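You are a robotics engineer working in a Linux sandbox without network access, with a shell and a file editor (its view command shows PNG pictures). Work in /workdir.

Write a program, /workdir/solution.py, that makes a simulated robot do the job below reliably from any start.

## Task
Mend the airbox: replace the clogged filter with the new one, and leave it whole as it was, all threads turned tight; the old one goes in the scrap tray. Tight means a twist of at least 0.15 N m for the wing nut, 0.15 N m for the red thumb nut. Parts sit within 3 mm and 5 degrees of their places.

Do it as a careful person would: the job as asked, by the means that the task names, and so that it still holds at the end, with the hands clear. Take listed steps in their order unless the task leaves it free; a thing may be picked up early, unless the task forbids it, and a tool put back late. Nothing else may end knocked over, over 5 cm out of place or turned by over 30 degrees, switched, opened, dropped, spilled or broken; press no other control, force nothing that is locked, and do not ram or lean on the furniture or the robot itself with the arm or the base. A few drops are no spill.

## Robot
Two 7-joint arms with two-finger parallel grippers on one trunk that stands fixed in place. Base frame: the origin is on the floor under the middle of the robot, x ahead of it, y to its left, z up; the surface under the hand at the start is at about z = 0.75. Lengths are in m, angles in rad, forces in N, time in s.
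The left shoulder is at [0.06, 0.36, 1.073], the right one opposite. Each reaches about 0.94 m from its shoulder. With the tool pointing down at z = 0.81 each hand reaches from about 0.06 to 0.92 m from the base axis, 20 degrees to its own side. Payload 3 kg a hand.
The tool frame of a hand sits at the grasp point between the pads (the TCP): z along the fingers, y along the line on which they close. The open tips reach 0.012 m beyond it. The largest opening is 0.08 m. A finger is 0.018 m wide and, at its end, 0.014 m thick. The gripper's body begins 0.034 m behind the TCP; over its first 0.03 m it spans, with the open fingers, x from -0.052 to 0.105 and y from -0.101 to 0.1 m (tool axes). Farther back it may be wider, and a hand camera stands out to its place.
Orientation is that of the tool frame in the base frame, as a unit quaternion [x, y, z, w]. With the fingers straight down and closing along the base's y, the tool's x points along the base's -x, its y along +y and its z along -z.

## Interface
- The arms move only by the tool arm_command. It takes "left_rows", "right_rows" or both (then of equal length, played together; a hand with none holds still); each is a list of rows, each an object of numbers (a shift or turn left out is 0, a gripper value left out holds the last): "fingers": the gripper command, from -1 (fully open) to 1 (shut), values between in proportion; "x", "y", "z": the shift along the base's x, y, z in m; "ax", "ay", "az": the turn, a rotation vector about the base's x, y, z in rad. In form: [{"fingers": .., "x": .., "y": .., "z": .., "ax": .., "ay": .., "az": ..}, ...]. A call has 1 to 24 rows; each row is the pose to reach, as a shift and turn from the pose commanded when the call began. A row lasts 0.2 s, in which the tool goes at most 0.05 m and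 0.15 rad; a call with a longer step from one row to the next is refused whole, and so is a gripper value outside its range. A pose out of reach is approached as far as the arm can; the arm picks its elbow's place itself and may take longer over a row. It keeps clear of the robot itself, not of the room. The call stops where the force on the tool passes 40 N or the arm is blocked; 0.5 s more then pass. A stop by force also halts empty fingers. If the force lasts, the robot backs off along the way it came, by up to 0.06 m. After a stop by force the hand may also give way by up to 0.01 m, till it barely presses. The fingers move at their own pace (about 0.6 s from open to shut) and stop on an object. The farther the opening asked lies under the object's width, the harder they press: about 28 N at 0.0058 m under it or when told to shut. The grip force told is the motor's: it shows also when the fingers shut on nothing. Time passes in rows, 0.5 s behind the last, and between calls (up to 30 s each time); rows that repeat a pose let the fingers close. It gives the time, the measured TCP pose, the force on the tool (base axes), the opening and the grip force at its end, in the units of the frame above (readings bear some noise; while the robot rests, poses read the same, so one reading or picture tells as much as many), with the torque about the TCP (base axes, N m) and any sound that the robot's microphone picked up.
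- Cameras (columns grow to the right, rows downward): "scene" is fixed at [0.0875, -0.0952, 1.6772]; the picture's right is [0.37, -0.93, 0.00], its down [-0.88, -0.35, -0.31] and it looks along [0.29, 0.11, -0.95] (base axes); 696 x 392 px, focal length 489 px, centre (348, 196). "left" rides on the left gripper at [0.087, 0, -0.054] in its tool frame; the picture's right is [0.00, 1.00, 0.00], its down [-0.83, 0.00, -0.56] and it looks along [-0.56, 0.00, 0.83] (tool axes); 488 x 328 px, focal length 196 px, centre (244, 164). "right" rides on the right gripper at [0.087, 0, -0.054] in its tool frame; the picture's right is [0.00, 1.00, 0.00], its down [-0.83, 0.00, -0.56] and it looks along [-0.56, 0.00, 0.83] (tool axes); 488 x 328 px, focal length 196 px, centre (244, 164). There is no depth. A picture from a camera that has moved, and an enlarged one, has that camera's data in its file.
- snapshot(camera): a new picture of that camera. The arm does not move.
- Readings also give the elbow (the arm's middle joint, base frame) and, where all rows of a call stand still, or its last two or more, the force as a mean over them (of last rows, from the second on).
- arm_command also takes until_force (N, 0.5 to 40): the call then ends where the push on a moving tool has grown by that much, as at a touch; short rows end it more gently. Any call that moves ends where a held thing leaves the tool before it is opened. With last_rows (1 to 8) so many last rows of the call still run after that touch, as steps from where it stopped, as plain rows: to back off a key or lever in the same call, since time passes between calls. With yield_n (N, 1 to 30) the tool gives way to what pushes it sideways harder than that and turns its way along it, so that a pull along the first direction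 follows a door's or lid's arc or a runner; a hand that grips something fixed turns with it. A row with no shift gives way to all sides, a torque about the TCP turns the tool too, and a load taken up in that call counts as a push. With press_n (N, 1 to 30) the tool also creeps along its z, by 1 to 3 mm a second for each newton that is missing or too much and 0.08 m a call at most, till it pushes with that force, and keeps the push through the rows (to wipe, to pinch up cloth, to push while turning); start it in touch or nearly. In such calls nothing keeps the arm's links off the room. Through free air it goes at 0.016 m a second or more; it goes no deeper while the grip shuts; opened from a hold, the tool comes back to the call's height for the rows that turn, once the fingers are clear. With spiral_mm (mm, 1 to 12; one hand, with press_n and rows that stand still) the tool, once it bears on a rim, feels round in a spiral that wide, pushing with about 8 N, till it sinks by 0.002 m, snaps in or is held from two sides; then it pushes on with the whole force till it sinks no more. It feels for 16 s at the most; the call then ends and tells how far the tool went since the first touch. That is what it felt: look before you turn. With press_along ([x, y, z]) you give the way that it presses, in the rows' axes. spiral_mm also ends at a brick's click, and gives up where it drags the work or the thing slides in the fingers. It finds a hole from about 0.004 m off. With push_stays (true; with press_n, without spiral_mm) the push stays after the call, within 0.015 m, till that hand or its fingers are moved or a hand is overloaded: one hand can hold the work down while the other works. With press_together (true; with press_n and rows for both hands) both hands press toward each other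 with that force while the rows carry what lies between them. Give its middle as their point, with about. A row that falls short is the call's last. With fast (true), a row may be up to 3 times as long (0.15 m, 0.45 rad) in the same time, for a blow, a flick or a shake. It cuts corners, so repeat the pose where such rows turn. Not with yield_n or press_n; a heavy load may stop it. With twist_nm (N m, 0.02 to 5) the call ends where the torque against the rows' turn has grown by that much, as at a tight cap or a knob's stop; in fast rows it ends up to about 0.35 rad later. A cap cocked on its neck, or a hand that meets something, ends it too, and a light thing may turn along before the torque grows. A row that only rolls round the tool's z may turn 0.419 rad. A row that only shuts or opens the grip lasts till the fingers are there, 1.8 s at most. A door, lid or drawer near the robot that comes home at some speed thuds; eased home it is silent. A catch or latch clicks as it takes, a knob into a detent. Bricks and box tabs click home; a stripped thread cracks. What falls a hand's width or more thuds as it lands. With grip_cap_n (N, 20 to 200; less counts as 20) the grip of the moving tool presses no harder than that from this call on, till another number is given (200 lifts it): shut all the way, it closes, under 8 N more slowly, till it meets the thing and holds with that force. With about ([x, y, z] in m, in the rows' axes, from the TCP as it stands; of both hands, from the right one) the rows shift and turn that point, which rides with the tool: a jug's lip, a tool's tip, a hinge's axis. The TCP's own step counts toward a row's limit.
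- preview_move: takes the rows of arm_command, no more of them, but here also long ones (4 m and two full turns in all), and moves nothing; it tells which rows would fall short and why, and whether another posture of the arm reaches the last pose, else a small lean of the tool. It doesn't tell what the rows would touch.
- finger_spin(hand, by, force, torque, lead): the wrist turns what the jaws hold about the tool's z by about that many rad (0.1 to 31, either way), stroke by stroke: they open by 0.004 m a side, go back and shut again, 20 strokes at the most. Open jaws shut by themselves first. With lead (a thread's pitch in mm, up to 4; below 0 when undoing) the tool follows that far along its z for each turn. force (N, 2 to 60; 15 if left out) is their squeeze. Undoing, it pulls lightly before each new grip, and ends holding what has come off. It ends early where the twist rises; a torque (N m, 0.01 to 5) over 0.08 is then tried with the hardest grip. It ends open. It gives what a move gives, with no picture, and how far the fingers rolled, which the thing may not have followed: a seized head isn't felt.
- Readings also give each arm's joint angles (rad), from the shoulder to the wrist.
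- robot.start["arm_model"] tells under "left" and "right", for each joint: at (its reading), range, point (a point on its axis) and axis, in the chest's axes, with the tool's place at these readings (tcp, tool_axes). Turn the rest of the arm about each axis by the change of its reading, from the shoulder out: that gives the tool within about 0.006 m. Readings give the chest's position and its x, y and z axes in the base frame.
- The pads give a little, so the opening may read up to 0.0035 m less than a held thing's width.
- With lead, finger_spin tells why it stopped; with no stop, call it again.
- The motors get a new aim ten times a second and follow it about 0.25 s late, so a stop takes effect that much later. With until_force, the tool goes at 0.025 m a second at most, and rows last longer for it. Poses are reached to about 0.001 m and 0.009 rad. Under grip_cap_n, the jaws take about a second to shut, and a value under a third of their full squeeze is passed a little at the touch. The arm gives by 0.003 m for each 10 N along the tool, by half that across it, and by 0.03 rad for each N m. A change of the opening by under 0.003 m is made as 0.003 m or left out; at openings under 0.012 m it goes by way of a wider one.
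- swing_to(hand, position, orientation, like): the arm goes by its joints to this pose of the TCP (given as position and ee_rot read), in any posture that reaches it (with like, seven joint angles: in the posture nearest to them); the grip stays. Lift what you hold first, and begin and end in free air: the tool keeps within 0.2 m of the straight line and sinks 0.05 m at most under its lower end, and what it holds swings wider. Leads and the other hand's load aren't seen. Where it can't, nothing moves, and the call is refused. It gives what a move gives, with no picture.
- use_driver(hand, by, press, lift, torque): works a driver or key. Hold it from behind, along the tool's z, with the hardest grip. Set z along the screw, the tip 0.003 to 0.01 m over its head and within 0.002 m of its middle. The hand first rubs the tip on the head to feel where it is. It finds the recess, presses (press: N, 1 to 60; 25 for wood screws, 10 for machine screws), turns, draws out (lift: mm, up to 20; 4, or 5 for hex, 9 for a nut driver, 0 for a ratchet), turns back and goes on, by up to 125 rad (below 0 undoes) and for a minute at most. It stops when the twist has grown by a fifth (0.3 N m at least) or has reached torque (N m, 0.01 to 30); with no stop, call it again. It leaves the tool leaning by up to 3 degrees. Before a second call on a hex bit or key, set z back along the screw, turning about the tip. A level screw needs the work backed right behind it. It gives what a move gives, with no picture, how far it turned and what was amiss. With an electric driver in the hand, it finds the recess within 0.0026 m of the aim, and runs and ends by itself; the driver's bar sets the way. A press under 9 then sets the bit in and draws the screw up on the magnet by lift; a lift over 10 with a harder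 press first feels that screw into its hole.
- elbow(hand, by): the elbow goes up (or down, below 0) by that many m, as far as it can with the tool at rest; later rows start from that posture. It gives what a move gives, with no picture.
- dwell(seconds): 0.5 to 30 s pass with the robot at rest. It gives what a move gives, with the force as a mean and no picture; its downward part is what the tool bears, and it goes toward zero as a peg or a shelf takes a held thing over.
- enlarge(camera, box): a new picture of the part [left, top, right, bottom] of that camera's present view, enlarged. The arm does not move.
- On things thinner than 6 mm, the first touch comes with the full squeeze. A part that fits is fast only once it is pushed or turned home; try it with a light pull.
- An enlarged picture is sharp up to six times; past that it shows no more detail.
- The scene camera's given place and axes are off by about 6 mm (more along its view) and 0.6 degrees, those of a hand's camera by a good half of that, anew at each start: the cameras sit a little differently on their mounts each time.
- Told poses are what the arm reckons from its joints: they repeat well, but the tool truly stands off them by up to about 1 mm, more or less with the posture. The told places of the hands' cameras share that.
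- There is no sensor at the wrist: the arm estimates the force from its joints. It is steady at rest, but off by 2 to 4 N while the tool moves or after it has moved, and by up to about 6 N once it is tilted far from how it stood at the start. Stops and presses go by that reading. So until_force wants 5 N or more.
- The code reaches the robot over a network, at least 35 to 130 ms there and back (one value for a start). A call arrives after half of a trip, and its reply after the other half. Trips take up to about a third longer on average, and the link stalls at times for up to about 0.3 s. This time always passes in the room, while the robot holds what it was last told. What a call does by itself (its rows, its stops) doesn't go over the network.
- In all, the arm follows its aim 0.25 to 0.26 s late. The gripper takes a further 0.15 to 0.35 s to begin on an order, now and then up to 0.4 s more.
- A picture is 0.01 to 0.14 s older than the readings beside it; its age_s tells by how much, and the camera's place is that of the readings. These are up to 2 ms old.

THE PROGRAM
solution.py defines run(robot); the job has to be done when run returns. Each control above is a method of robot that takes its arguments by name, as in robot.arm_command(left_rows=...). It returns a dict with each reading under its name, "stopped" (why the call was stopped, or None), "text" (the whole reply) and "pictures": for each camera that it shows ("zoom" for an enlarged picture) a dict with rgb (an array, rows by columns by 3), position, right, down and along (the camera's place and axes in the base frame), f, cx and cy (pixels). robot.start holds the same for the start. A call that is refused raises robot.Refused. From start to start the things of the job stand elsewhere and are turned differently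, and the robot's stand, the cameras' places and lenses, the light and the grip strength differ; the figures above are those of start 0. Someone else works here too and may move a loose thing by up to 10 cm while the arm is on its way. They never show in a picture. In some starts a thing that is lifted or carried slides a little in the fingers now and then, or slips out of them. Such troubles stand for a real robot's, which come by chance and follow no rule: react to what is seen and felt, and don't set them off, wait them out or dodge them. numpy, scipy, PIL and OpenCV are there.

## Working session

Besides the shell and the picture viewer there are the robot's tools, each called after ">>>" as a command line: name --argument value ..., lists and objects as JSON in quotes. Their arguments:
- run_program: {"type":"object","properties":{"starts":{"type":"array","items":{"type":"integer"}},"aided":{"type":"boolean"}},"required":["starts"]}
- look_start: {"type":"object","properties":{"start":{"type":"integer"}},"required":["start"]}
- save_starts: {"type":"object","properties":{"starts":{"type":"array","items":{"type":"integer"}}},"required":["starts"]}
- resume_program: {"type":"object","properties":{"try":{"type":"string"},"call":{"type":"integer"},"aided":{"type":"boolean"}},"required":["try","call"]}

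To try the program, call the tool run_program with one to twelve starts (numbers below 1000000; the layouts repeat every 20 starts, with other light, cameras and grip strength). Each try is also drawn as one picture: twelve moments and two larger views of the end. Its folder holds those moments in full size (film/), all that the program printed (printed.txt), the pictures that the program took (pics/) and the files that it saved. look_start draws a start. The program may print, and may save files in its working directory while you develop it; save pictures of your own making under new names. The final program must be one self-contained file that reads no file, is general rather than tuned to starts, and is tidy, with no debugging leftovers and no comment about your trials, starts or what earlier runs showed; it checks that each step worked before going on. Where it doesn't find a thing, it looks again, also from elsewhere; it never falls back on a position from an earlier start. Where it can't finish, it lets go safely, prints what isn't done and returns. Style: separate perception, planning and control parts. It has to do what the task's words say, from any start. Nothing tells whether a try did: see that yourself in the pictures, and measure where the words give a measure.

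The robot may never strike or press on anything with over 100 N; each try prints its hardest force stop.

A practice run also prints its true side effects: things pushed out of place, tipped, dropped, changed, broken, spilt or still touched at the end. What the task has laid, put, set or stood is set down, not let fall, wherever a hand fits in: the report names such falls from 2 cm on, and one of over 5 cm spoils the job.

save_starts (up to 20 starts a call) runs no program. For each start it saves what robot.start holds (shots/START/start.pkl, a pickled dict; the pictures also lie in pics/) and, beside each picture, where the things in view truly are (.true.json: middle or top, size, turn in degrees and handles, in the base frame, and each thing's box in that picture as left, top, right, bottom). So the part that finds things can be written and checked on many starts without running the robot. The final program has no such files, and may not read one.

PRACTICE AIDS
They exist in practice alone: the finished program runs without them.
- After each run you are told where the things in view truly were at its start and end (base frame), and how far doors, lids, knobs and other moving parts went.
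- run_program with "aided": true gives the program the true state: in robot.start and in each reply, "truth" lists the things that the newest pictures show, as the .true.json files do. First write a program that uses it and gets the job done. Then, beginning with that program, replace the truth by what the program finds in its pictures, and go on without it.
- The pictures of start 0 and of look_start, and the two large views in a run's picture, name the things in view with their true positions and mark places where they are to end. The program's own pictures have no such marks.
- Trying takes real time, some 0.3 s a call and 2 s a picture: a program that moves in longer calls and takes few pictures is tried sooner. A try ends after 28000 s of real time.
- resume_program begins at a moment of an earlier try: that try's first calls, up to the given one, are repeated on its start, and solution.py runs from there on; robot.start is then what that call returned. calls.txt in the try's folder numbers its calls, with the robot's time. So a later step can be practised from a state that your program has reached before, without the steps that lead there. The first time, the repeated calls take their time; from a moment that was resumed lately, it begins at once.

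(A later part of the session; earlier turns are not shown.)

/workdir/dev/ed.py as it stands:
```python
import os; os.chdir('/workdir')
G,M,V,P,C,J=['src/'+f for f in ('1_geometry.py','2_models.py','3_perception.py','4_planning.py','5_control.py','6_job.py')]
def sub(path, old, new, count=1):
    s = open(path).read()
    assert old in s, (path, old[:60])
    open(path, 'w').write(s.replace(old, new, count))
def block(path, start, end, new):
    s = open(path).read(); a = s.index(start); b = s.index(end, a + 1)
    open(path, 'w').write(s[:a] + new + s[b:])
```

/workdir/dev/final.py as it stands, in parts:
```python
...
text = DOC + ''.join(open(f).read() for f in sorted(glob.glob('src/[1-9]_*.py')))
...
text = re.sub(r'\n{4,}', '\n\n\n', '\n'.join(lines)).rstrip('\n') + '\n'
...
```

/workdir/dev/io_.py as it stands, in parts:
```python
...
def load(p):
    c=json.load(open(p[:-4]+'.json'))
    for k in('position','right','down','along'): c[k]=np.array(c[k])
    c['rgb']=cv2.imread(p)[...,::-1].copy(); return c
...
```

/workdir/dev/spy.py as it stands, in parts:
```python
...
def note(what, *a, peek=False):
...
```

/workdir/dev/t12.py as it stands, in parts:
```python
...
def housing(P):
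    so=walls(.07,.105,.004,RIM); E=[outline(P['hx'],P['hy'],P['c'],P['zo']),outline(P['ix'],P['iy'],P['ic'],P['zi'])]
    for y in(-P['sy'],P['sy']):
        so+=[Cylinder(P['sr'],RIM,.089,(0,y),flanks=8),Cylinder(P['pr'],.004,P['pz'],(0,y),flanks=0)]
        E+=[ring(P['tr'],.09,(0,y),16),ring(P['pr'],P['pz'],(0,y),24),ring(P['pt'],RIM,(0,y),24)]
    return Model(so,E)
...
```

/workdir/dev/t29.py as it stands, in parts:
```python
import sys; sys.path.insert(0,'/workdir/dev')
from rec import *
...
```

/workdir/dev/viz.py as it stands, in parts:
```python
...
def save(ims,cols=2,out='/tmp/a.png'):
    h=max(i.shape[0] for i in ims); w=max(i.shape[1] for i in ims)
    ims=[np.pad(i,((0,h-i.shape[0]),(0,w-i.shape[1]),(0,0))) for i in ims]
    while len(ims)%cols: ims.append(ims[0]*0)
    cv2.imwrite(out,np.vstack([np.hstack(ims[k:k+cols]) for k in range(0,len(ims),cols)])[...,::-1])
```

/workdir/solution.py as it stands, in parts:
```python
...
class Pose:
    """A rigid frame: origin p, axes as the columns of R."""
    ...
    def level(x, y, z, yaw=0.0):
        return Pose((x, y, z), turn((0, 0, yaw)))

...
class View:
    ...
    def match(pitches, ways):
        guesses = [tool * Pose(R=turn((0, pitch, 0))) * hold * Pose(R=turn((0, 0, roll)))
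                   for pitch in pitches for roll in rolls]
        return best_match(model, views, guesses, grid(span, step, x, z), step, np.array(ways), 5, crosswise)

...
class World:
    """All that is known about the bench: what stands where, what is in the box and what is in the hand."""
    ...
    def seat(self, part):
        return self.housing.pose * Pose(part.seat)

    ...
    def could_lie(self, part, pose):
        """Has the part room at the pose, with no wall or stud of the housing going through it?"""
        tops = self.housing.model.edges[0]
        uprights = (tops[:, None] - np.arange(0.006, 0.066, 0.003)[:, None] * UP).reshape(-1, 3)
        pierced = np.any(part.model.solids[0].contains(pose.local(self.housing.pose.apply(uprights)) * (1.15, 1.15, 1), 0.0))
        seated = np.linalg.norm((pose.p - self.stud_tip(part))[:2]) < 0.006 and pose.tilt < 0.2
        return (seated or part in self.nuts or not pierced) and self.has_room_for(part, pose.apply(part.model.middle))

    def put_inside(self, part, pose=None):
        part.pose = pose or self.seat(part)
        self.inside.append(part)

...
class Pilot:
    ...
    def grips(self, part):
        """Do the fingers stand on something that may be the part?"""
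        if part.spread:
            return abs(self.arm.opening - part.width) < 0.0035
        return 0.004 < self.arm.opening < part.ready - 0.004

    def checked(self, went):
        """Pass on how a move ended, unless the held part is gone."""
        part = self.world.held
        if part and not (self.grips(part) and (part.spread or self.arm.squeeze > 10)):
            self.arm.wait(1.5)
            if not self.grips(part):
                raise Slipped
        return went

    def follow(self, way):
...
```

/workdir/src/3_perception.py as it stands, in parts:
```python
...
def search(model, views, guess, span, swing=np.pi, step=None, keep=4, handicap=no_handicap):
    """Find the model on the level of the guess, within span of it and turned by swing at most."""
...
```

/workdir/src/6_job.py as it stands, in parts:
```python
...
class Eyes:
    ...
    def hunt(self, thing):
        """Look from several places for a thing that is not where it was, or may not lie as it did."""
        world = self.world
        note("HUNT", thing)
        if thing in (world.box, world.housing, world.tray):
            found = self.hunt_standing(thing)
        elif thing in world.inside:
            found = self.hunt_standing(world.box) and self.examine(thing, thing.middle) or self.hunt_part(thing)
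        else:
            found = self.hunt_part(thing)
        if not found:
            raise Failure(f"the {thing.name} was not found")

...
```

View /tmp/inner.png

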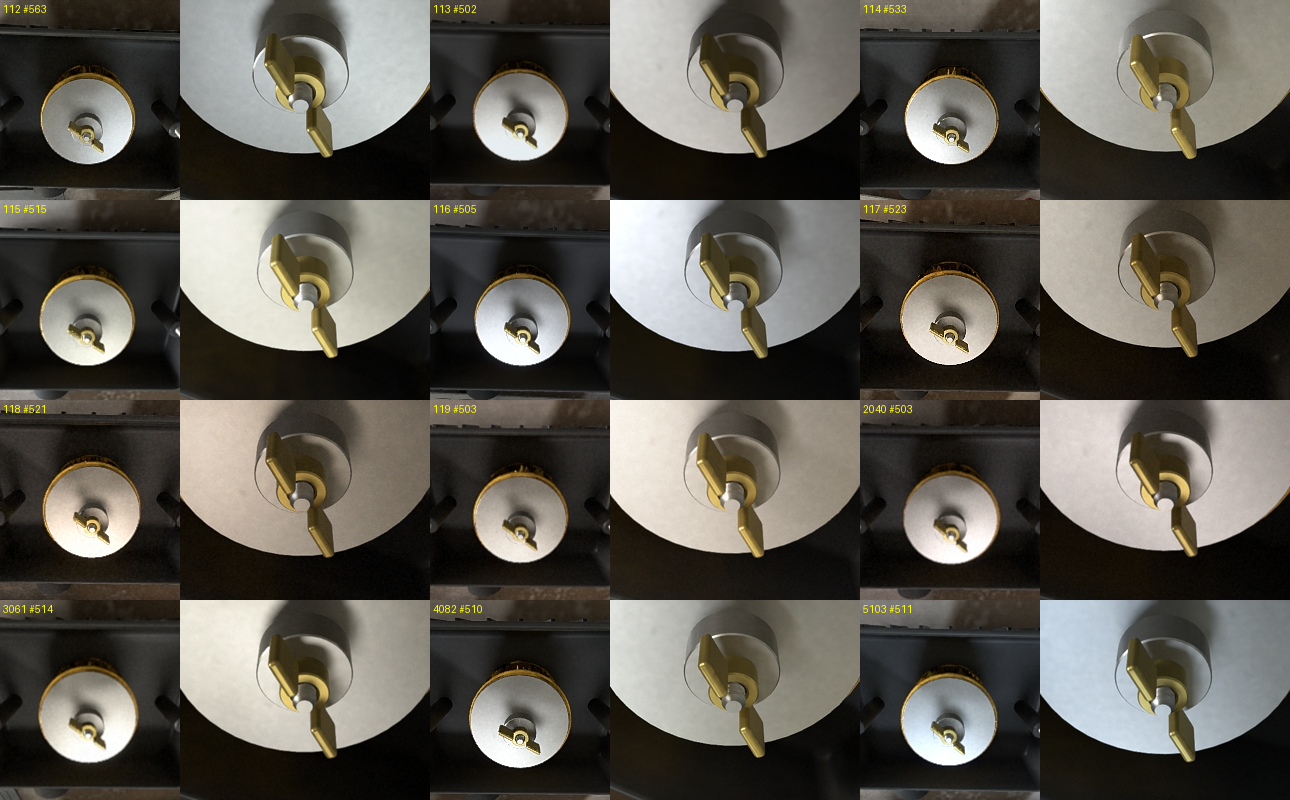

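```bash
cd /workdir && cat > dev/hunts.py <<'EOF'
# pictures taken from search heights after the survey, or with a pitched hand: signs of a hunt
import glob, json, sys, re, numpy as np
for d in [d for a in sys.argv[1:] for d in sorted(glob.glob(f'runs/{a}_start*'), key=lambda s: int(s.split('start')[1]))]:
    out = []
    for f in sorted(glob.glob(d + '/pics/*_right.json'), key=lambda f: int(re.search(r'(\d+)_right', f)[1])):
        n = int(re.search(r'(\d+)_right', f)[1]); j = json.load(open(f))
        if n > 32 and (j['position'][2] > 0.99 or abs(j['along'][2] + 0.83) > 0.03): out.append(n)
    print(d[9:], len(glob.glob(d + '/pics/*_right.json')), out)
EOF
python3 dev/hunts.py 041
cat > dev/sheet.py <<'EOF'
import glob, sys, re
from PIL import Image, ImageDraw
d, a, b = sys.argv[1], int(sys.argv[2]), int(sys.argv[3])
fs = sorted((int(re.search(r'(\d+)_right', f)[1]), f) for f in glob.glob(f'runs/{d}/pics/*_right.png'))
fs = [x for x in fs if a <= x[0] <= b][:20]
S = Image.new('RGB', (325 * 4, 218 * ((len(fs) + 3) // 4)))
for k, (n, f) in enumerate(fs):
    t = Image.open(f).convert('RGB').resize((325, 218)); ImageDraw.Draw(t).text((3, 3), str(n), fill=(255, 255, 0)); S.paste(t, (325 * (k % 4), 218 * (k // 4)))
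S.save(sys.argv[4] if len(sys.argv) > 4 else '/tmp/a.png')
EOF
```

```text
start112 74 []
start113 74 []
start114 78 [343, 415, 443, 446]
start115 74 []
start116 78 [515, 519, 522]
start117 78 [349]
start118 74 []
start119 87 [646, 680, 724, 735]
start2040 74 []
start3061 74 [549, 576, 579]
start4082 74 []
start5103 74 []
```

```bash
cd /workdir && python3 dev/sheet.py 041_start119 560 770 /tmp/a.png; python3 - <<'EOF'
import glob,re
from PIL import Image, ImageDraw
T=[]
for d,a,b in (('041_start114',325,362),('041_start116',508,530),('041_start117',332,365)):
    fs=sorted((int(re.search(r'(\d+)_right', f)[1]), f) for f in glob.glob(f'/workdir/runs/{d}/pics/*_right.png'))
    fs=[x for x in fs if a<=x[0]<=b][:8]
    T+= [(d[9:],n,f) for n,f in fs]
S=Image.new('RGB',(260*5,175*((len(T)+4)//5)))
for k,(d,n,f) in enumerate(T):
    t=Image.open(f).convert('RGB').resize((260,175)); ImageDraw.Draw(t).text((3,3),f'{d} {n}',fill=(255,255,0)); S.paste(t,(260*(k%5),175*(k//5)))
S.save('/tmp/b.png')
EOF
```

```text
(no output)
```

View /tmp/a.png

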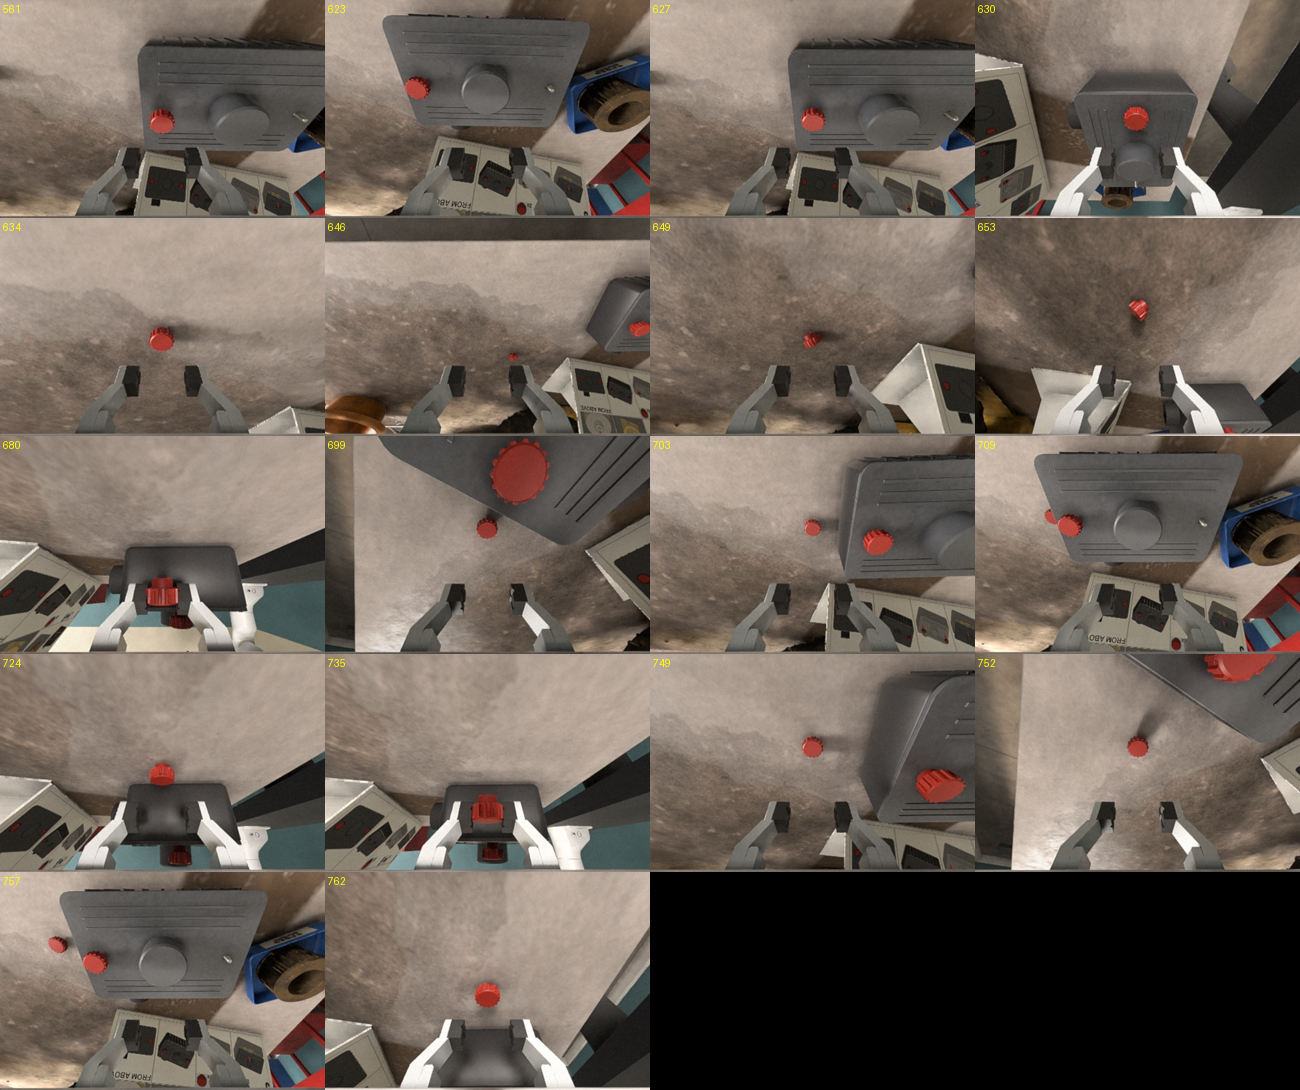

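View /tmp/b.png

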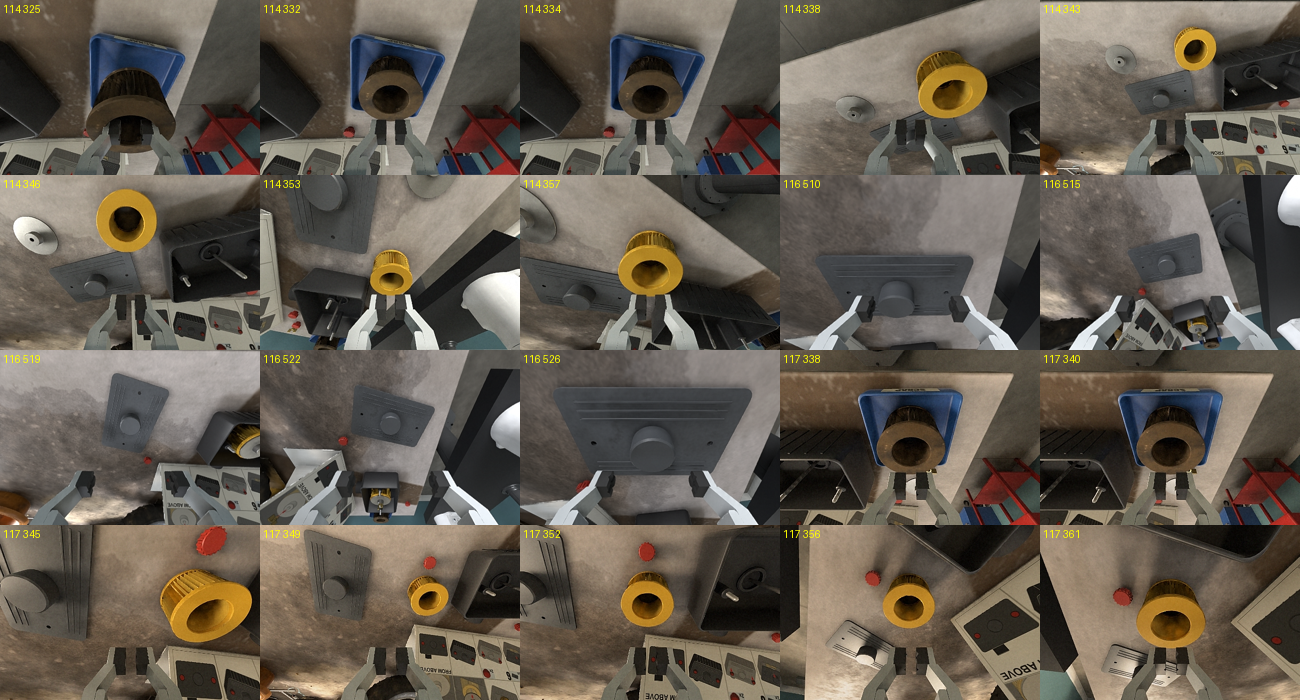

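```bash
cd /workdir && python3 - <<'EOF'
import glob
from PIL import Image, ImageDraw
ds=sorted(glob.glob('runs/041_start*'),key=lambda s:int(s.split('start')[1]))
S=Image.new('RGB',(320*4,180*3))
for k,d in enumerate(ds):
    f=sorted(glob.glob(d+'/film/*.png'))[7]
    t=Image.open(f).convert('RGB').resize((320,180)); ImageDraw.Draw(t).text((3,3),d[9:],fill=(255,0,0)); S.paste(t,(320*(k%4),180*(k//4)))
S.save('/tmp/a.png')
EOF
```

```text
(no output)
```

View /tmp/a.png

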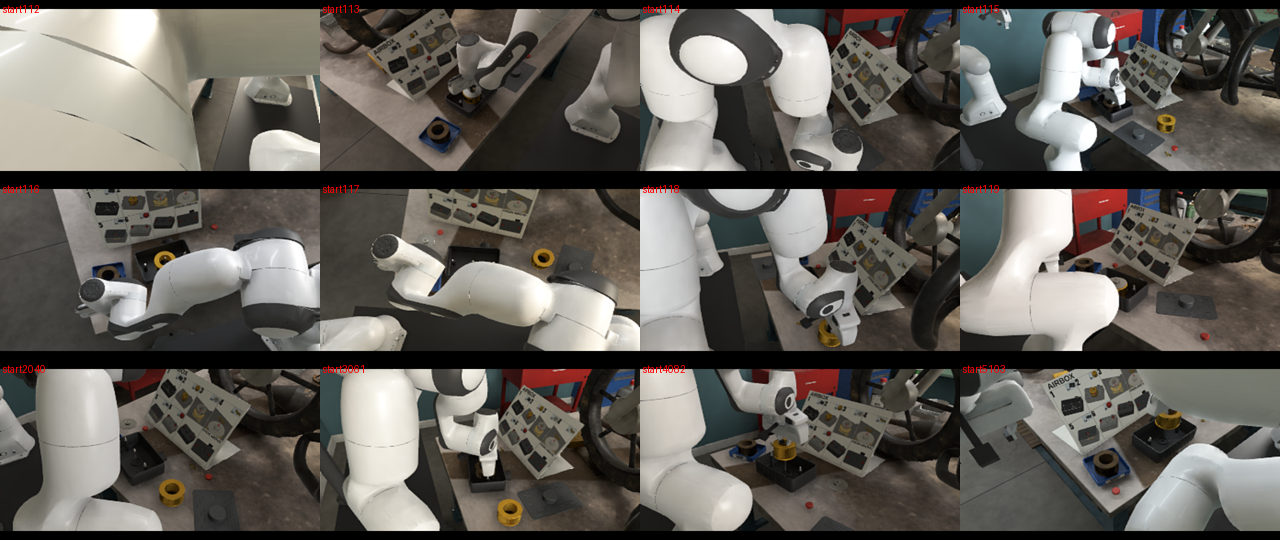

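```bash
cd /workdir && cp solution.py /tmp/solution_041.py && cat > /tmp/e.py <<'EOF'
import sys; sys.path.insert(0,'/workdir/dev')
from ed import *
sub(C, """            if not self.grips(part):
                raise Slipped
""", """            if not self.grips(part):
                print(f"The {part.name} has slipped out of the fingers.")
                raise Slipped
""")
sub(J, """        note("HUNT", thing)
""", """        note("HUNT", thing)
        print(f"Looking for the {thing.name}.")
""")
EOF
python3 /tmp/e.py && python3 dev/final.py && diff /tmp/solution_041.py solution.py; python3 -c "import solution"
```

```text
unused in no_handicap {'pose'}
unused in flanks {'eye'}
never used: []
undefined: []
2236 lines; longest 128
1433a1434
>                 print(f"The {part.name} has slipped out of the fingers.")
1602a1604
>         print(f"Looking for the {thing.name}.")
```

>>> run_program --starts '[6004,7025,8046,9067,10088,11009,12030,13051,14072,15093,16014,17035]' --aided false

```text
start 6004: the program ran to its end; ended at 1133 s after 680 calls; force stops 0; side effects: none; picture: runs/042_start6004/film.png
truly, at the start (base frame, m): air filter housing middle [0.531, 0.0, 0.795], turned -102.0 degrees; new filter middle [0.561, -0.269, 0.779], turned 127.0 degrees; housing cover middle [0.517, 0.003, 0.836], turned -102.0 degrees; red thumb nut middle [0.534, 0.081, 0.833], turned -102.0 degrees; red thumb nut middle [0.5, -0.075, 0.833], turned -102.0 degrees; scrap tray top [0.535, 0.226, 0.754], turned -123.0 degrees; scrap tray middle [0.535, 0.226, 0.765], turned -123.0 degrees; airbox leaflet middle [0.816, -0.068, 0.883], turned -85.0 degrees
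truly, at the end (base frame, m): air filter housing middle [0.531, -0.004, 0.795], turned -102.0 degrees; housing cover middle [0.517, 0.0, 0.836], turned -102.0 degrees; red thumb nut middle [0.534, 0.078, 0.833], turned 107.0 degrees; red thumb nut middle [0.501, -0.079, 0.833], turned 103.0 degrees; clogged filter middle [0.533, 0.226, 0.783], turned -90.0 degrees; scrap tray top [0.535, 0.226, 0.754], turned -123.0 degrees
The wing nut bears 0.29 N m.
The right thumb nut bears 0.28 N m.
The left thumb nut bears 0.23 N m.
The airbox is mended.

start 7025: the program ran to its end; ended at 1102 s after 690 calls; force stops 0; side effects: none; picture: runs/042_start7025/film.png
truly, at the start (base frame, m): air filter housing middle [0.486, -0.03, 0.795], turned -93.0 degrees; new filter middle [0.572, -0.237, 0.779], turned -133.0 degrees; housing cover middle [0.472, -0.029, 0.836], turned -93.0 degrees; red thumb nut middle [0.476, 0.05, 0.833], turned -93.0 degrees; scrap tray top [0.502, 0.164, 0.754], turned -84.0 degrees; airbox leaflet middle [0.701, 0.099, 0.883], turned -93.0 degrees; scrap tray middle [0.502, 0.164, 0.765], turned -84.0 degrees
truly, at the end (base frame, m): air filter housing middle [0.483, -0.035, 0.795], turned -93.0 degrees; housing cover middle [0.469, -0.035, 0.836], turned -93.0 degrees; red thumb nut middle [0.474, 0.046, 0.833], turned 173.0 degrees; red thumb nut middle [0.465, -0.114, 0.833], turned -109.0 degrees; clogged filter middle [0.503, 0.164, 0.783], turned -90.0 degrees; scrap tray top [0.502, 0.164, 0.754], turned -84.0 degrees
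The wing nut bears 0.30 N m.
The right thumb nut bears 0.27 N m.
The left thumb nut bears 0.24 N m.
The airbox is mended.

start 8046: the program ran to its end; ended at 641 s after 328 calls; force stops 0; side effects: none; picture: runs/042_start8046/film.png
truly, at the start (base frame, m): air filter housing middle [0.358, -0.081, 0.795], turned -100.0 degrees; new filter middle [0.355, -0.277, 0.779], turned -106.0 degrees; housing cover middle [0.344, -0.078, 0.836], turned -100.0 degrees; red thumb nut middle [0.359, 0.0, 0.833], turned -100.0 degrees; red thumb nut middle [0.33, -0.157, 0.833], turned -100.0 degrees; scrap tray top [0.391, 0.166, 0.754], turned -86.0 degrees; airbox leaflet middle [0.608, -0.136, 0.883], turned -93.0 degrees; scrap tray middle [0.391, 0.166, 0.765], turned -86.0 degrees
truly, at the end (base frame, m): air filter housing middle [0.36, -0.082, 0.795], turned -99.0 degrees; new filter middle [0.355, -0.277, 0.779], turned -106.0 degrees; filter end plate middle [0.346, -0.079, 0.819], turned -99.0 degrees; housing cover middle [0.399, -0.439, 0.766], turned -134.0 degrees; wing nut middle [0.333, 0.018, 0.762], turned 1.0 degrees; red thumb nut middle [0.489, 0.056, 0.759], turned 139.0 degrees; red thumb nut middle [0.502, 0.117, 0.759], turned 111.0 degrees; clogged filter middle [0.346, -0.079, 0.783], turned -99.0 degrees; scrap tray top [0.391, 0.166, 0.754], turned -86.0 degrees
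The wing nut has slipped out of the fingers.
Looking for the wing nut.
Stopped: the wing nut was not found.
Not done: take off the wing nut; take off the end plate; put the clogged filter in the tray; fit the new filter; fit the end plate; fit the wing nut; fit the cover; fit the right thumb nut; fit the left thumb nut.

start 9067: the program ran to its end; ended at 1178 s after 683 calls; force stops 0; side effects: none; picture: runs/042_start9067/film.png
truly, at the start (base frame, m): air filter housing middle [0.445, -0.007, 0.795], turned -70.0 degrees; new filter middle [0.383, -0.252, 0.779], turned 170.0 degrees; housing cover middle [0.431, -0.012, 0.836], turned -70.0 degrees; red thumb nut middle [0.405, 0.064, 0.833], turned -70.0 degrees; red thumb nut middle [0.458, -0.087, 0.833], turned -70.0 degrees; scrap tray top [0.474, 0.258, 0.754], turned -92.0 degrees; scrap tray middle [0.474, 0.258, 0.765], turned -92.0 degrees; airbox leaflet middle [0.689, 0.116, 0.883], turned -92.0 degrees
truly, at the end (base frame, m): air filter housing middle [0.441, -0.009, 0.795], turned -70.0 degrees; housing cover middle [0.428, -0.014, 0.836], turned -70.0 degrees; red thumb nut middle [0.401, 0.062, 0.833], turned -139.0 degrees; red thumb nut middle [0.455, -0.089, 0.833], turned 121.0 degrees; clogged filter middle [0.474, 0.258, 0.783], turned -90.0 degrees; scrap tray top [0.474, 0.258, 0.754], turned -92.0 degrees
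The wing nut bears 0.32 N m.
The right thumb nut bears 0.29 N m.
The left thumb nut bears 0.29 N m.
The airbox is mended.

start 10088: the program ran to its end; ended at 1124 s after 682 calls; force stops 0; side effects: none; picture: runs/042_start10088/film.png
truly, at the start (base frame, m): air filter housing middle [0.501, -0.119, 0.795], turned -100.0 degrees; new filter middle [0.567, -0.348, 0.779], turned -44.0 degrees; housing cover middle [0.487, -0.116, 0.836], turned -100.0 degrees; red thumb nut middle [0.501, -0.038, 0.833], turned -100.0 degrees; red thumb nut middle [0.474, -0.195, 0.833], turned -100.0 degrees; scrap tray top [0.48, 0.136, 0.754], turned -76.0 degrees; scrap tray middle [0.48, 0.136, 0.765], turned -76.0 degrees; airbox leaflet middle [0.781, -0.191, 0.883], turned -87.0 degrees
truly, at the end (base frame, m): air filter housing middle [0.502, -0.121, 0.795], turned -101.0 degrees; new filter middle [0.488, -0.119, 0.783], turned -51.0 degrees; housing cover middle [0.488, -0.118, 0.836], turned -101.0 degrees; red thumb nut middle [0.504, -0.04, 0.833], turned 43.0 degrees; red thumb nut middle [0.473, -0.197, 0.833], turned 19.0 degrees; clogged filter middle [0.481, 0.135, 0.783], turned -90.0 degrees; scrap tray top [0.48, 0.136, 0.754], turned -76.0 degrees
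The wing nut bears 0.32 N m.
The right thumb nut bears 0.36 N m.
The left thumb nut bears 0.30 N m.
The airbox is mended.

start 11009: the program ran to its end; ended at 1113 s after 700 calls; force stops 0; side effects: none; picture: runs/042_start11009/film.png
truly, at the start (base frame, m): air filter housing middle [0.394, -0.027, 0.795], turned -104.0 degrees; new filter middle [0.366, -0.311, 0.779], turned 11.0 degrees; housing cover middle [0.38, -0.024, 0.836], turned -104.0 degrees; red thumb nut middle [0.399, 0.054, 0.833], turned -104.0 degrees; red thumb nut middle [0.361, -0.102, 0.833], turned -104.0 degrees; scrap tray top [0.364, 0.261, 0.754], turned -86.0 degrees; airbox leaflet middle [0.667, -0.066, 0.883], turned -102.0 degrees; scrap tray middle [0.364, 0.261, 0.765], turned -86.0 degrees
truly, at the end (base frame, m): air filter housing middle [0.391, -0.026, 0.795], turned -107.0 degrees; housing cover middle [0.378, -0.022, 0.836], turned -107.0 degrees; red thumb nut middle [0.401, 0.055, 0.833], turned 110.0 degrees; red thumb nut middle [0.354, -0.098, 0.833], turned 105.0 degrees; clogged filter middle [0.364, 0.26, 0.783], turned -91.0 degrees; scrap tray top [0.364, 0.261, 0.754], turned -86.0 degrees
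The wing nut bears 0.31 N m.
The right thumb nut bears 0.27 N m.
The left thumb nut bears 0.25 N m.
The airbox is mended.

start 12030: the program ran to its end; ended at 1126 s after 693 calls; force stops 0; side effects: none; picture: runs/042_start12030/film.png
truly, at the start (base frame, m): air filter housing middle [0.374, -0.011, 0.795], turned -98.0 degrees; new filter middle [0.393, -0.203, 0.779], turned 155.0 degrees; housing cover middle [0.36, -0.009, 0.836], turned -98.0 degrees; red thumb nut middle [0.371, 0.071, 0.833], turned -98.0 degrees; red thumb nut middle [0.35, -0.088, 0.833], turned -98.0 degrees; scrap tray top [0.43, 0.308, 0.754], turned -99.0 degrees; airbox leaflet middle [0.616, -0.027, 0.883], turned -91.0 degrees; scrap tray middle [0.43, 0.308, 0.765], turned -99.0 degrees
truly, at the end (base frame, m): air filter housing middle [0.37, -0.012, 0.795], turned -97.0 degrees; new filter middle [0.356, -0.009, 0.783], turned -175.0 degrees; housing cover middle [0.356, -0.01, 0.836], turned -97.0 degrees; red thumb nut middle [0.366, 0.069, 0.833], turned -25.0 degrees; red thumb nut middle [0.346, -0.09, 0.833], turned 112.0 degrees; clogged filter middle [0.429, 0.308, 0.783], turned -90.0 degrees; scrap tray top [0.43, 0.308, 0.754], turned -99.0 degrees
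The wing nut bears 0.29 N m.
The right thumb nut bears 0.27 N m.
The left thumb nut bears 0.23 N m.
The airbox is mended.

start 13051: the program ran to its end; ended at 1104 s after 683 calls; force stops 0; side effects: none; picture: runs/042_start13051/film.png
truly, at the start (base frame, m): air filter housing middle [0.482, 0.051, 0.795], turned -90.0 degrees; new filter middle [0.549, -0.203, 0.779], turned -144.0 degrees; housing cover middle [0.468, 0.051, 0.836], turned -90.0 degrees; red thumb nut middle [0.467, 0.131, 0.833], turned -90.0 degrees; red thumb nut middle [0.468, -0.029, 0.833], turned -90.0 degrees; scrap tray top [0.447, 0.279, 0.754], turned -106.0 degrees; airbox leaflet middle [0.775, 0.01, 0.883], turned -102.0 degrees; scrap tray middle [0.447, 0.279, 0.765], turned -106.0 degrees
truly, at the end (base frame, m): air filter housing middle [0.483, 0.052, 0.795], turned -90.0 degrees; new filter middle [0.469, 0.052, 0.783], turned -145.0 degrees; housing cover middle [0.47, 0.052, 0.836], turned -90.0 degrees; red thumb nut middle [0.47, 0.132, 0.833], turned 118.0 degrees; red thumb nut middle [0.469, -0.028, 0.833], turned 174.0 degrees; clogged filter middle [0.447, 0.28, 0.783], turned -90.0 degrees; scrap tray top [0.447, 0.279, 0.754], turned -106.0 degrees
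The wing nut bears 0.31 N m.
The right thumb nut bears 0.38 N m.
The left thumb nut bears 0.31 N m.
The airbox is mended.

start 14072: the program ran to its end; ended at 1119 s after 689 calls; force stops 0; side effects: none; picture: runs/042_start14072/film.png
truly, at the start (base frame, m): air filter housing middle [0.5, -0.082, 0.795], turned -125.0 degrees; new filter middle [0.504, -0.382, 0.779], turned 117.0 degrees; housing cover middle [0.488, -0.074, 0.836], turned -125.0 degrees; red thumb nut middle [0.533, -0.008, 0.833], turned -125.0 degrees; red thumb nut middle [0.443, -0.14, 0.833], turned -125.0 degrees; scrap tray top [0.497, 0.166, 0.754], turned -121.0 degrees; scrap tray middle [0.497, 0.166, 0.765], turned -121.0 degrees; airbox leaflet middle [0.769, 0.023, 0.883], turned -90.0 degrees
truly, at the end (base frame, m): air filter housing middle [0.501, -0.082, 0.795], turned -124.0 degrees; housing cover middle [0.489, -0.073, 0.836], turned -124.0 degrees; red thumb nut middle [0.534, -0.007, 0.833], turned -96.0 degrees; red thumb nut middle [0.444, -0.14, 0.833], turned 84.0 degrees; clogged filter middle [0.496, 0.166, 0.783], turned -90.0 degrees; scrap tray top [0.497, 0.166, 0.754], turned -121.0 degrees
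The wing nut bears 0.29 N m.
The right thumb nut bears 0.35 N m.
The left thumb nut bears 0.26 N m.
The airbox is mended.

start 15093: the program ran to its end; ended at 1246 s after 719 calls; force stops 0; side effects: none; picture: runs/042_start15093/film.png
truly, at the start (base frame, m): air filter housing middle [0.515, -0.159, 0.795], turned -91.0 degrees; new filter middle [0.565, -0.421, 0.779], turned 129.0 degrees; housing cover middle [0.501, -0.159, 0.836], turned -91.0 degrees; red thumb nut middle [0.502, -0.079, 0.833], turned -91.0 degrees; red thumb nut middle [0.5, -0.239, 0.833], turned -91.0 degrees; scrap tray top [0.482, 0.077, 0.754], turned -84.0 degrees; scrap tray middle [0.482, 0.077, 0.765], turned -84.0 degrees; airbox leaflet middle [0.797, -0.189, 0.883], turned -88.0 degrees
truly, at the end (base frame, m): air filter housing middle [0.514, -0.161, 0.795], turned -91.0 degrees; housing cover middle [0.5, -0.161, 0.836], turned -90.0 degrees; red thumb nut middle [0.501, -0.081, 0.833], turned 19.0 degrees; red thumb nut middle [0.499, -0.241, 0.833], turned 113.0 degrees; clogged filter middle [0.48, 0.077, 0.783], turned -90.0 degrees; scrap tray top [0.482, 0.077, 0.754], turned -84.0 degrees
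The wing nut bears 0.34 N m.
Looking for the cover.
The right thumb nut has slipped out of the fingers.
Looking for the right thumb nut.
The right thumb nut bears 0.21 N m.
The left thumb nut bears 0.28 N m.
The airbox is mended.

start 16014: the program ran to its end; ended at 1267 s after 358 calls; force stops 0; side effects: none; picture: runs/042_start16014/film.png
truly, at the start (base frame, m): air filter housing middle [0.45, -0.116, 0.795], turned -76.0 degrees; new filter middle [0.361, -0.352, 0.779], turned 61.0 degrees; housing cover middle [0.436, -0.12, 0.836], turned -76.0 degrees; red thumb nut middle [0.417, -0.042, 0.833], turned -76.0 degrees; red thumb nut middle [0.456, -0.197, 0.833], turned -76.0 degrees; scrap tray top [0.408, 0.143, 0.754], turned -101.0 degrees; airbox leaflet middle [0.695, -0.077, 0.883], turned -87.0 degrees; scrap tray middle [0.408, 0.143, 0.765], turned -101.0 degrees
truly, at the end (base frame, m): air filter housing middle [0.45, -0.114, 0.795], turned -75.0 degrees; new filter middle [0.361, -0.352, 0.779], turned 61.0 degrees; housing cover middle [0.437, -0.117, 0.836], turned -75.0 degrees; red thumb nut middle [0.524, 0.127, 0.759], turned 144.0 degrees; red thumb nut middle [0.554, 0.052, 0.759], turned 141.0 degrees; scrap tray top [0.408, 0.143, 0.754], turned -101.0 degrees
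The cover has slipped out of the fingers.
Looking for the cover.
Stopped: the cover was not found.
Not done: take off the cover; take off the wing nut; take off the end plate; put the clogged filter in the tray; fit the new filter; fit the end plate; fit the wing nut; fit the cover; fit the right thumb nut; fit the left thumb nut.

start 17035: the program ran to its end; ended at 1147 s after 711 calls; force stops 0; side effects: none; picture: runs/042_start17035/film.png
truly, at the start (base frame, m): air filter housing middle [0.521, -0.106, 0.795], turned -102.0 degrees; new filter middle [0.588, -0.399, 0.779], turned -149.0 degrees; housing cover middle [0.507, -0.103, 0.836], turned -102.0 degrees; red thumb nut middle [0.523, -0.024, 0.833], turned -102.0 degrees; red thumb nut middle [0.491, -0.181, 0.833], turned -102.0 degrees; scrap tray top [0.517, 0.111, 0.754], turned -109.0 degrees; scrap tray middle [0.517, 0.111, 0.765], turned -109.0 degrees; airbox leaflet middle [0.819, -0.092, 0.883], turned -105.0 degrees
truly, at the end (base frame, m): air filter housing middle [0.497, -0.093, 0.795], turned -148.0 degrees; new filter middle [0.488, -0.081, 0.783], turned 161.0 degrees; housing cover middle [0.489, -0.081, 0.836], turned -148.0 degrees; red thumb nut middle [0.557, -0.038, 0.833], turned 81.0 degrees; red thumb nut middle [0.421, -0.123, 0.833], turned -154.0 degrees; clogged filter middle [0.517, 0.112, 0.783], turned -90.0 degrees; scrap tray top [0.517, 0.111, 0.754], turned -109.0 degrees
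Looking for the new filter.
The wing nut bears 0.31 N m.
The right thumb nut bears 0.23 N m.
Looking for the cover.
The left thumb nut bears 0.24 N m.
The airbox is mended.
```

```bash
cd /workdir; python3 dev/sheet.py 042_start16014 160 260 /tmp/a.png; python3 dev/sheet.py 042_start8046 225 330 /tmp/b.png; ls runs/042_start16014/pics | grep png | tr '\n' ' ' | cut -c1-1800
```

```text
000_left.png 000_right.png 000_scene.png 006_right.png 008_right.png 011_right.png 012_zoom.png 014_right.png 015_zoom.png 018_right.png 019_zoom.png 023_right.png 024_zoom.png 027_right.png 028_zoom.png 031_right.png 032_zoom.png 036_right.png 037_zoom.png 077_right.png 078_zoom.png 083_right.png 084_zoom.png 086_right.png 087_zoom.png 092_right.png 093_zoom.png 104_right.png 105_zoom.png 113_right.png 114_zoom.png 119_right.png 120_zoom.png 154_right.png 155_zoom.png 159_right.png 160_zoom.png 162_right.png 163_zoom.png 167_right.png 168_zoom.png 178_right.png 179_zoom.png 187_right.png 188_zoom.png 193_right.png 194_zoom.png 206_right.png 212_right.png 213_zoom.png 215_right.png 216_zoom.png 220_right.png 221_zoom.png 224_right.png 225_zoom.png 229_right.png 234_right.png 235_zoom.png 237_right.png 238_zoom.png 242_right.png 243_zoom.png 246_right.png 247_zoom.png 252_right.png 259_right.png 260_zoom.png 262_right.png 263_zoom.png 268_right.png 271_right.png 272_zoom.png 275_right.png 276_zoom.png 279_right.png 283_right.png 284_zoom.png 286_right.png 287_zoom.png 291_right.png 295_right.png 296_zoom.png 301_right.png 302_zoom.png 310_right.png 311_zoom.png 317_right.png 318_zoom.png 323_right.png 326_right.png 327_zoom.png 329_right.png 330_zoom.png 334_right.png 335_zoom.png 338_right.png 339_zoom.png 343_right.png 344_zoom.png 346_right.png 347_zoom.png 351_right.png 354_right.png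 355_zoom.png 357_right.png 358_zoom.png 362_right.png 363_zoom.png 365_right.png 366_zoom.png 369_right.png 372_right.png 373_zoom.png 377_right.png 378_zoom.png 384_right.png 390_right.png 391_zoom.png 395_right.png 396_zoom.png 400_right.png 401_zoom.png 403_right.png 404_zoom.png 410_right.png 
```

View /tmp/a.png

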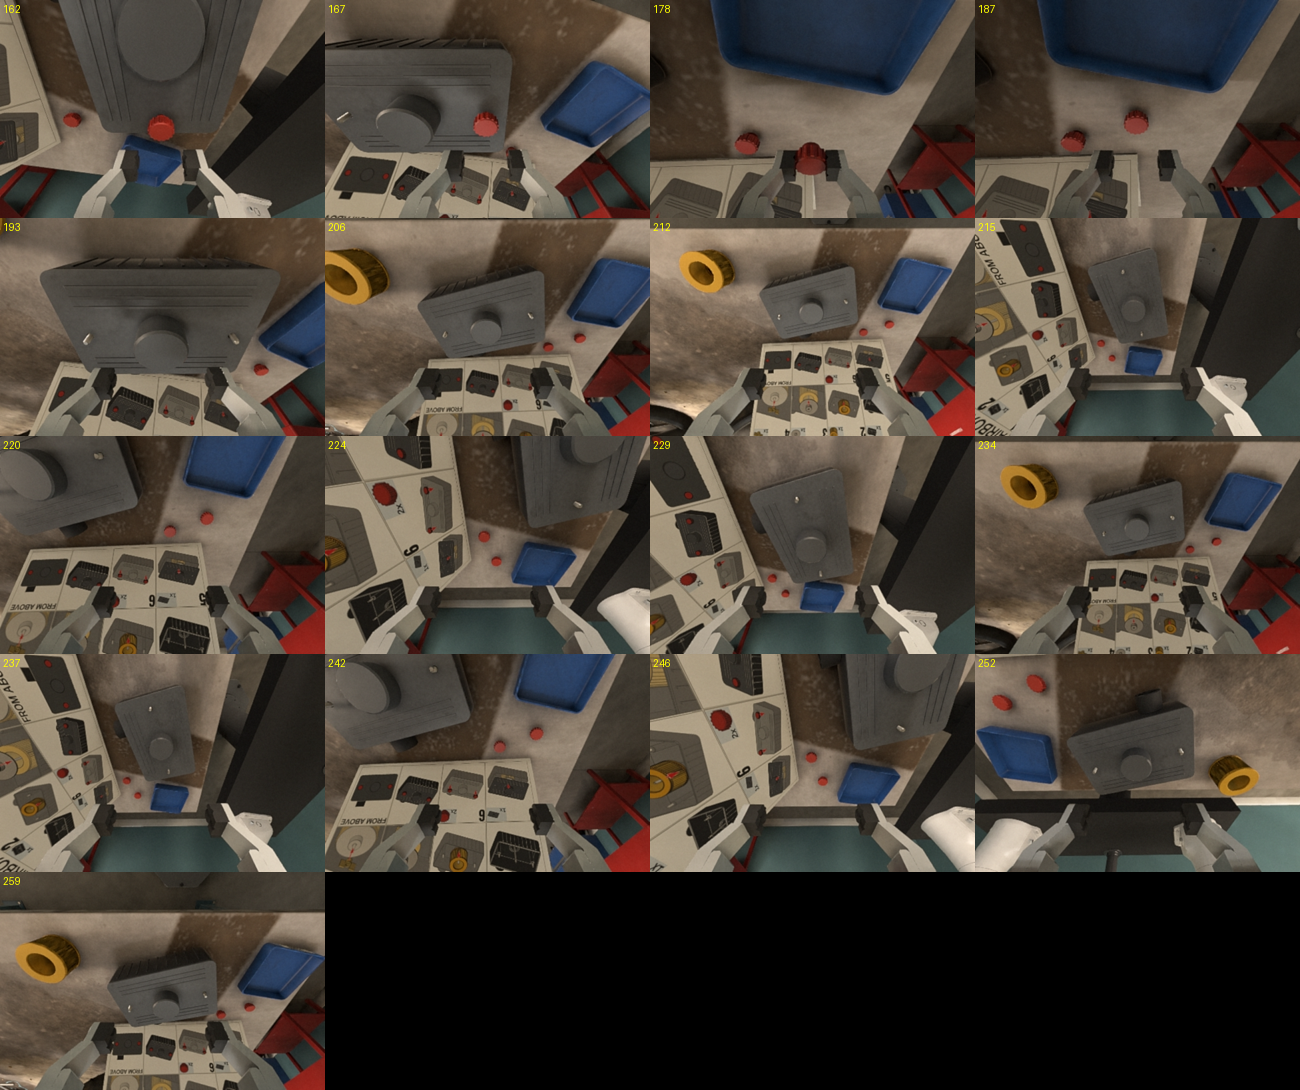

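View /tmp/b.png

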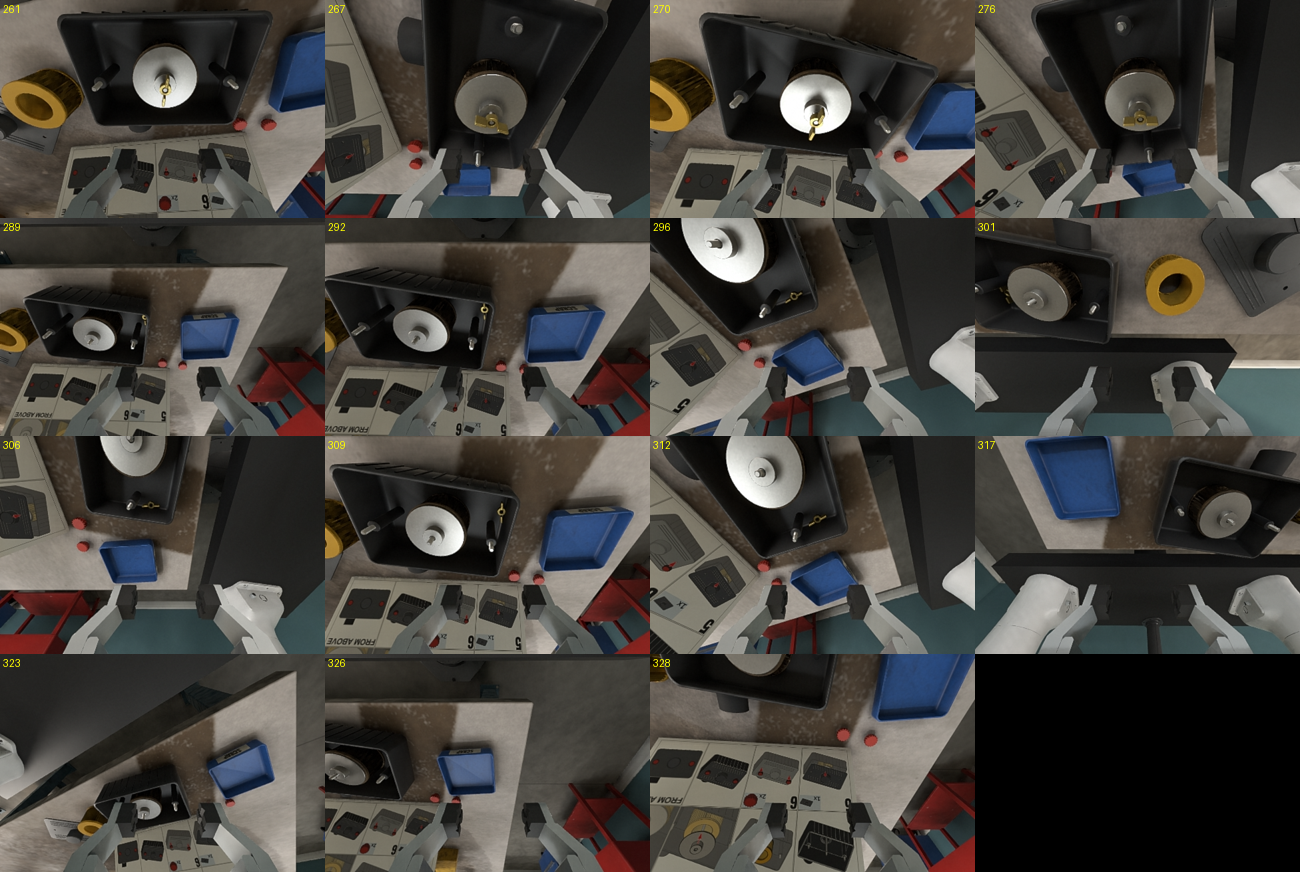

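```bash
cd /workdir && python3 - <<'EOF'
import solution as s, numpy as np
w=s.World(); w.corner=s.Pose((0.3,0.3,0.75)); w.housing.pose=s.Pose.level(0.437,-0.117,0.75,0.26)
for p in (w.wing_nut,w.plate,w.old_filter): w.put_inside(p)
print('cover on its seat allowed:', w.could_lie(w.cover,w.seat(w.cover)))
for p in w.parts:
    w2=s.World(); w2.corner=w.corner; w2.housing.pose=w.housing.pose
    order=[w2.old_filter,w2.plate,w2.wing_nut,w2.cover,*w2.thumb_nuts]; q=w2.parts[w.parts.index(p)]
    for o in order[:order.index(q) if q in order else 0]: w2.put_inside(o)
    print(q.name, w2.could_lie(q,w2.seat(q)))
EOF
for r in 040_start111 040_start110 040_start102 035_start9*; do for d in runs/$r; do python3 - $d <<'EOF'
import sys,re
d=sys.argv[1]; out=[]; y0=None
for l in open(d+'/log.txt'):
    m=re.match(r'(step|done) c\d+ (.*?nut) (-?[\d.]+) (-?[\d.]+)?.*H\(\[.*?\], ([-\d.]+)',l)
    if m and 'thumb' in l:
        y=float(m[5]); y0=y if y0 is None else y0
        out.append((m[1], float(m[3]), float(m[4] or 0), y0-y))
        if m[1]=='done':
            if out[-1][3]>=5: print(d[5:], ' '.join(f"{'w' if a>90 else 't'}{f:.2f}/{t:.0f}" if k=='step' else f'END {t:.0f}' for k,a,f,t in out[-11:]))
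            out=[]; y0=None
EOF
done; done
```

```text
cover on its seat allowed: False
right thumb nut True
left thumb nut True
wing nut True
cover False
end plate True
clogged filter True
new filter True
040_start111 t0.23/0 t0.27/0 t0.34/0 w0.13/4 w0.38/5 w0.32/5 w0.12/8 w0.18/12 w0.37/12 w0.37/12 END 12
040_start110 t0.10/0 t0.35/0 t0.31/0 w0.24/0 w0.08/0 w0.26/0 w0.05/0 w0.08/0 w0.30/1 w0.35/1 END 8
040_start102 t0.12/1 t0.21/1 t0.28/1 w0.26/1 w0.17/1 w0.05/1 w0.16/1 w0.17/1 w0.22/1 w0.15/1 END 8
035_start95 t0.10/0 t0.34/0 t0.34/0 w0.08/0 w0.06/0 w0.16/0 w0.17/1 w0.30/1 w0.05/3 w0.06/7 END 18
035_start97 t0.27/0 t0.22/0 t0.24/0 w0.10/1 w0.20/1 w0.23/1 w0.20/1 w0.33/1 w0.05/3 w0.12/7 END 20
```

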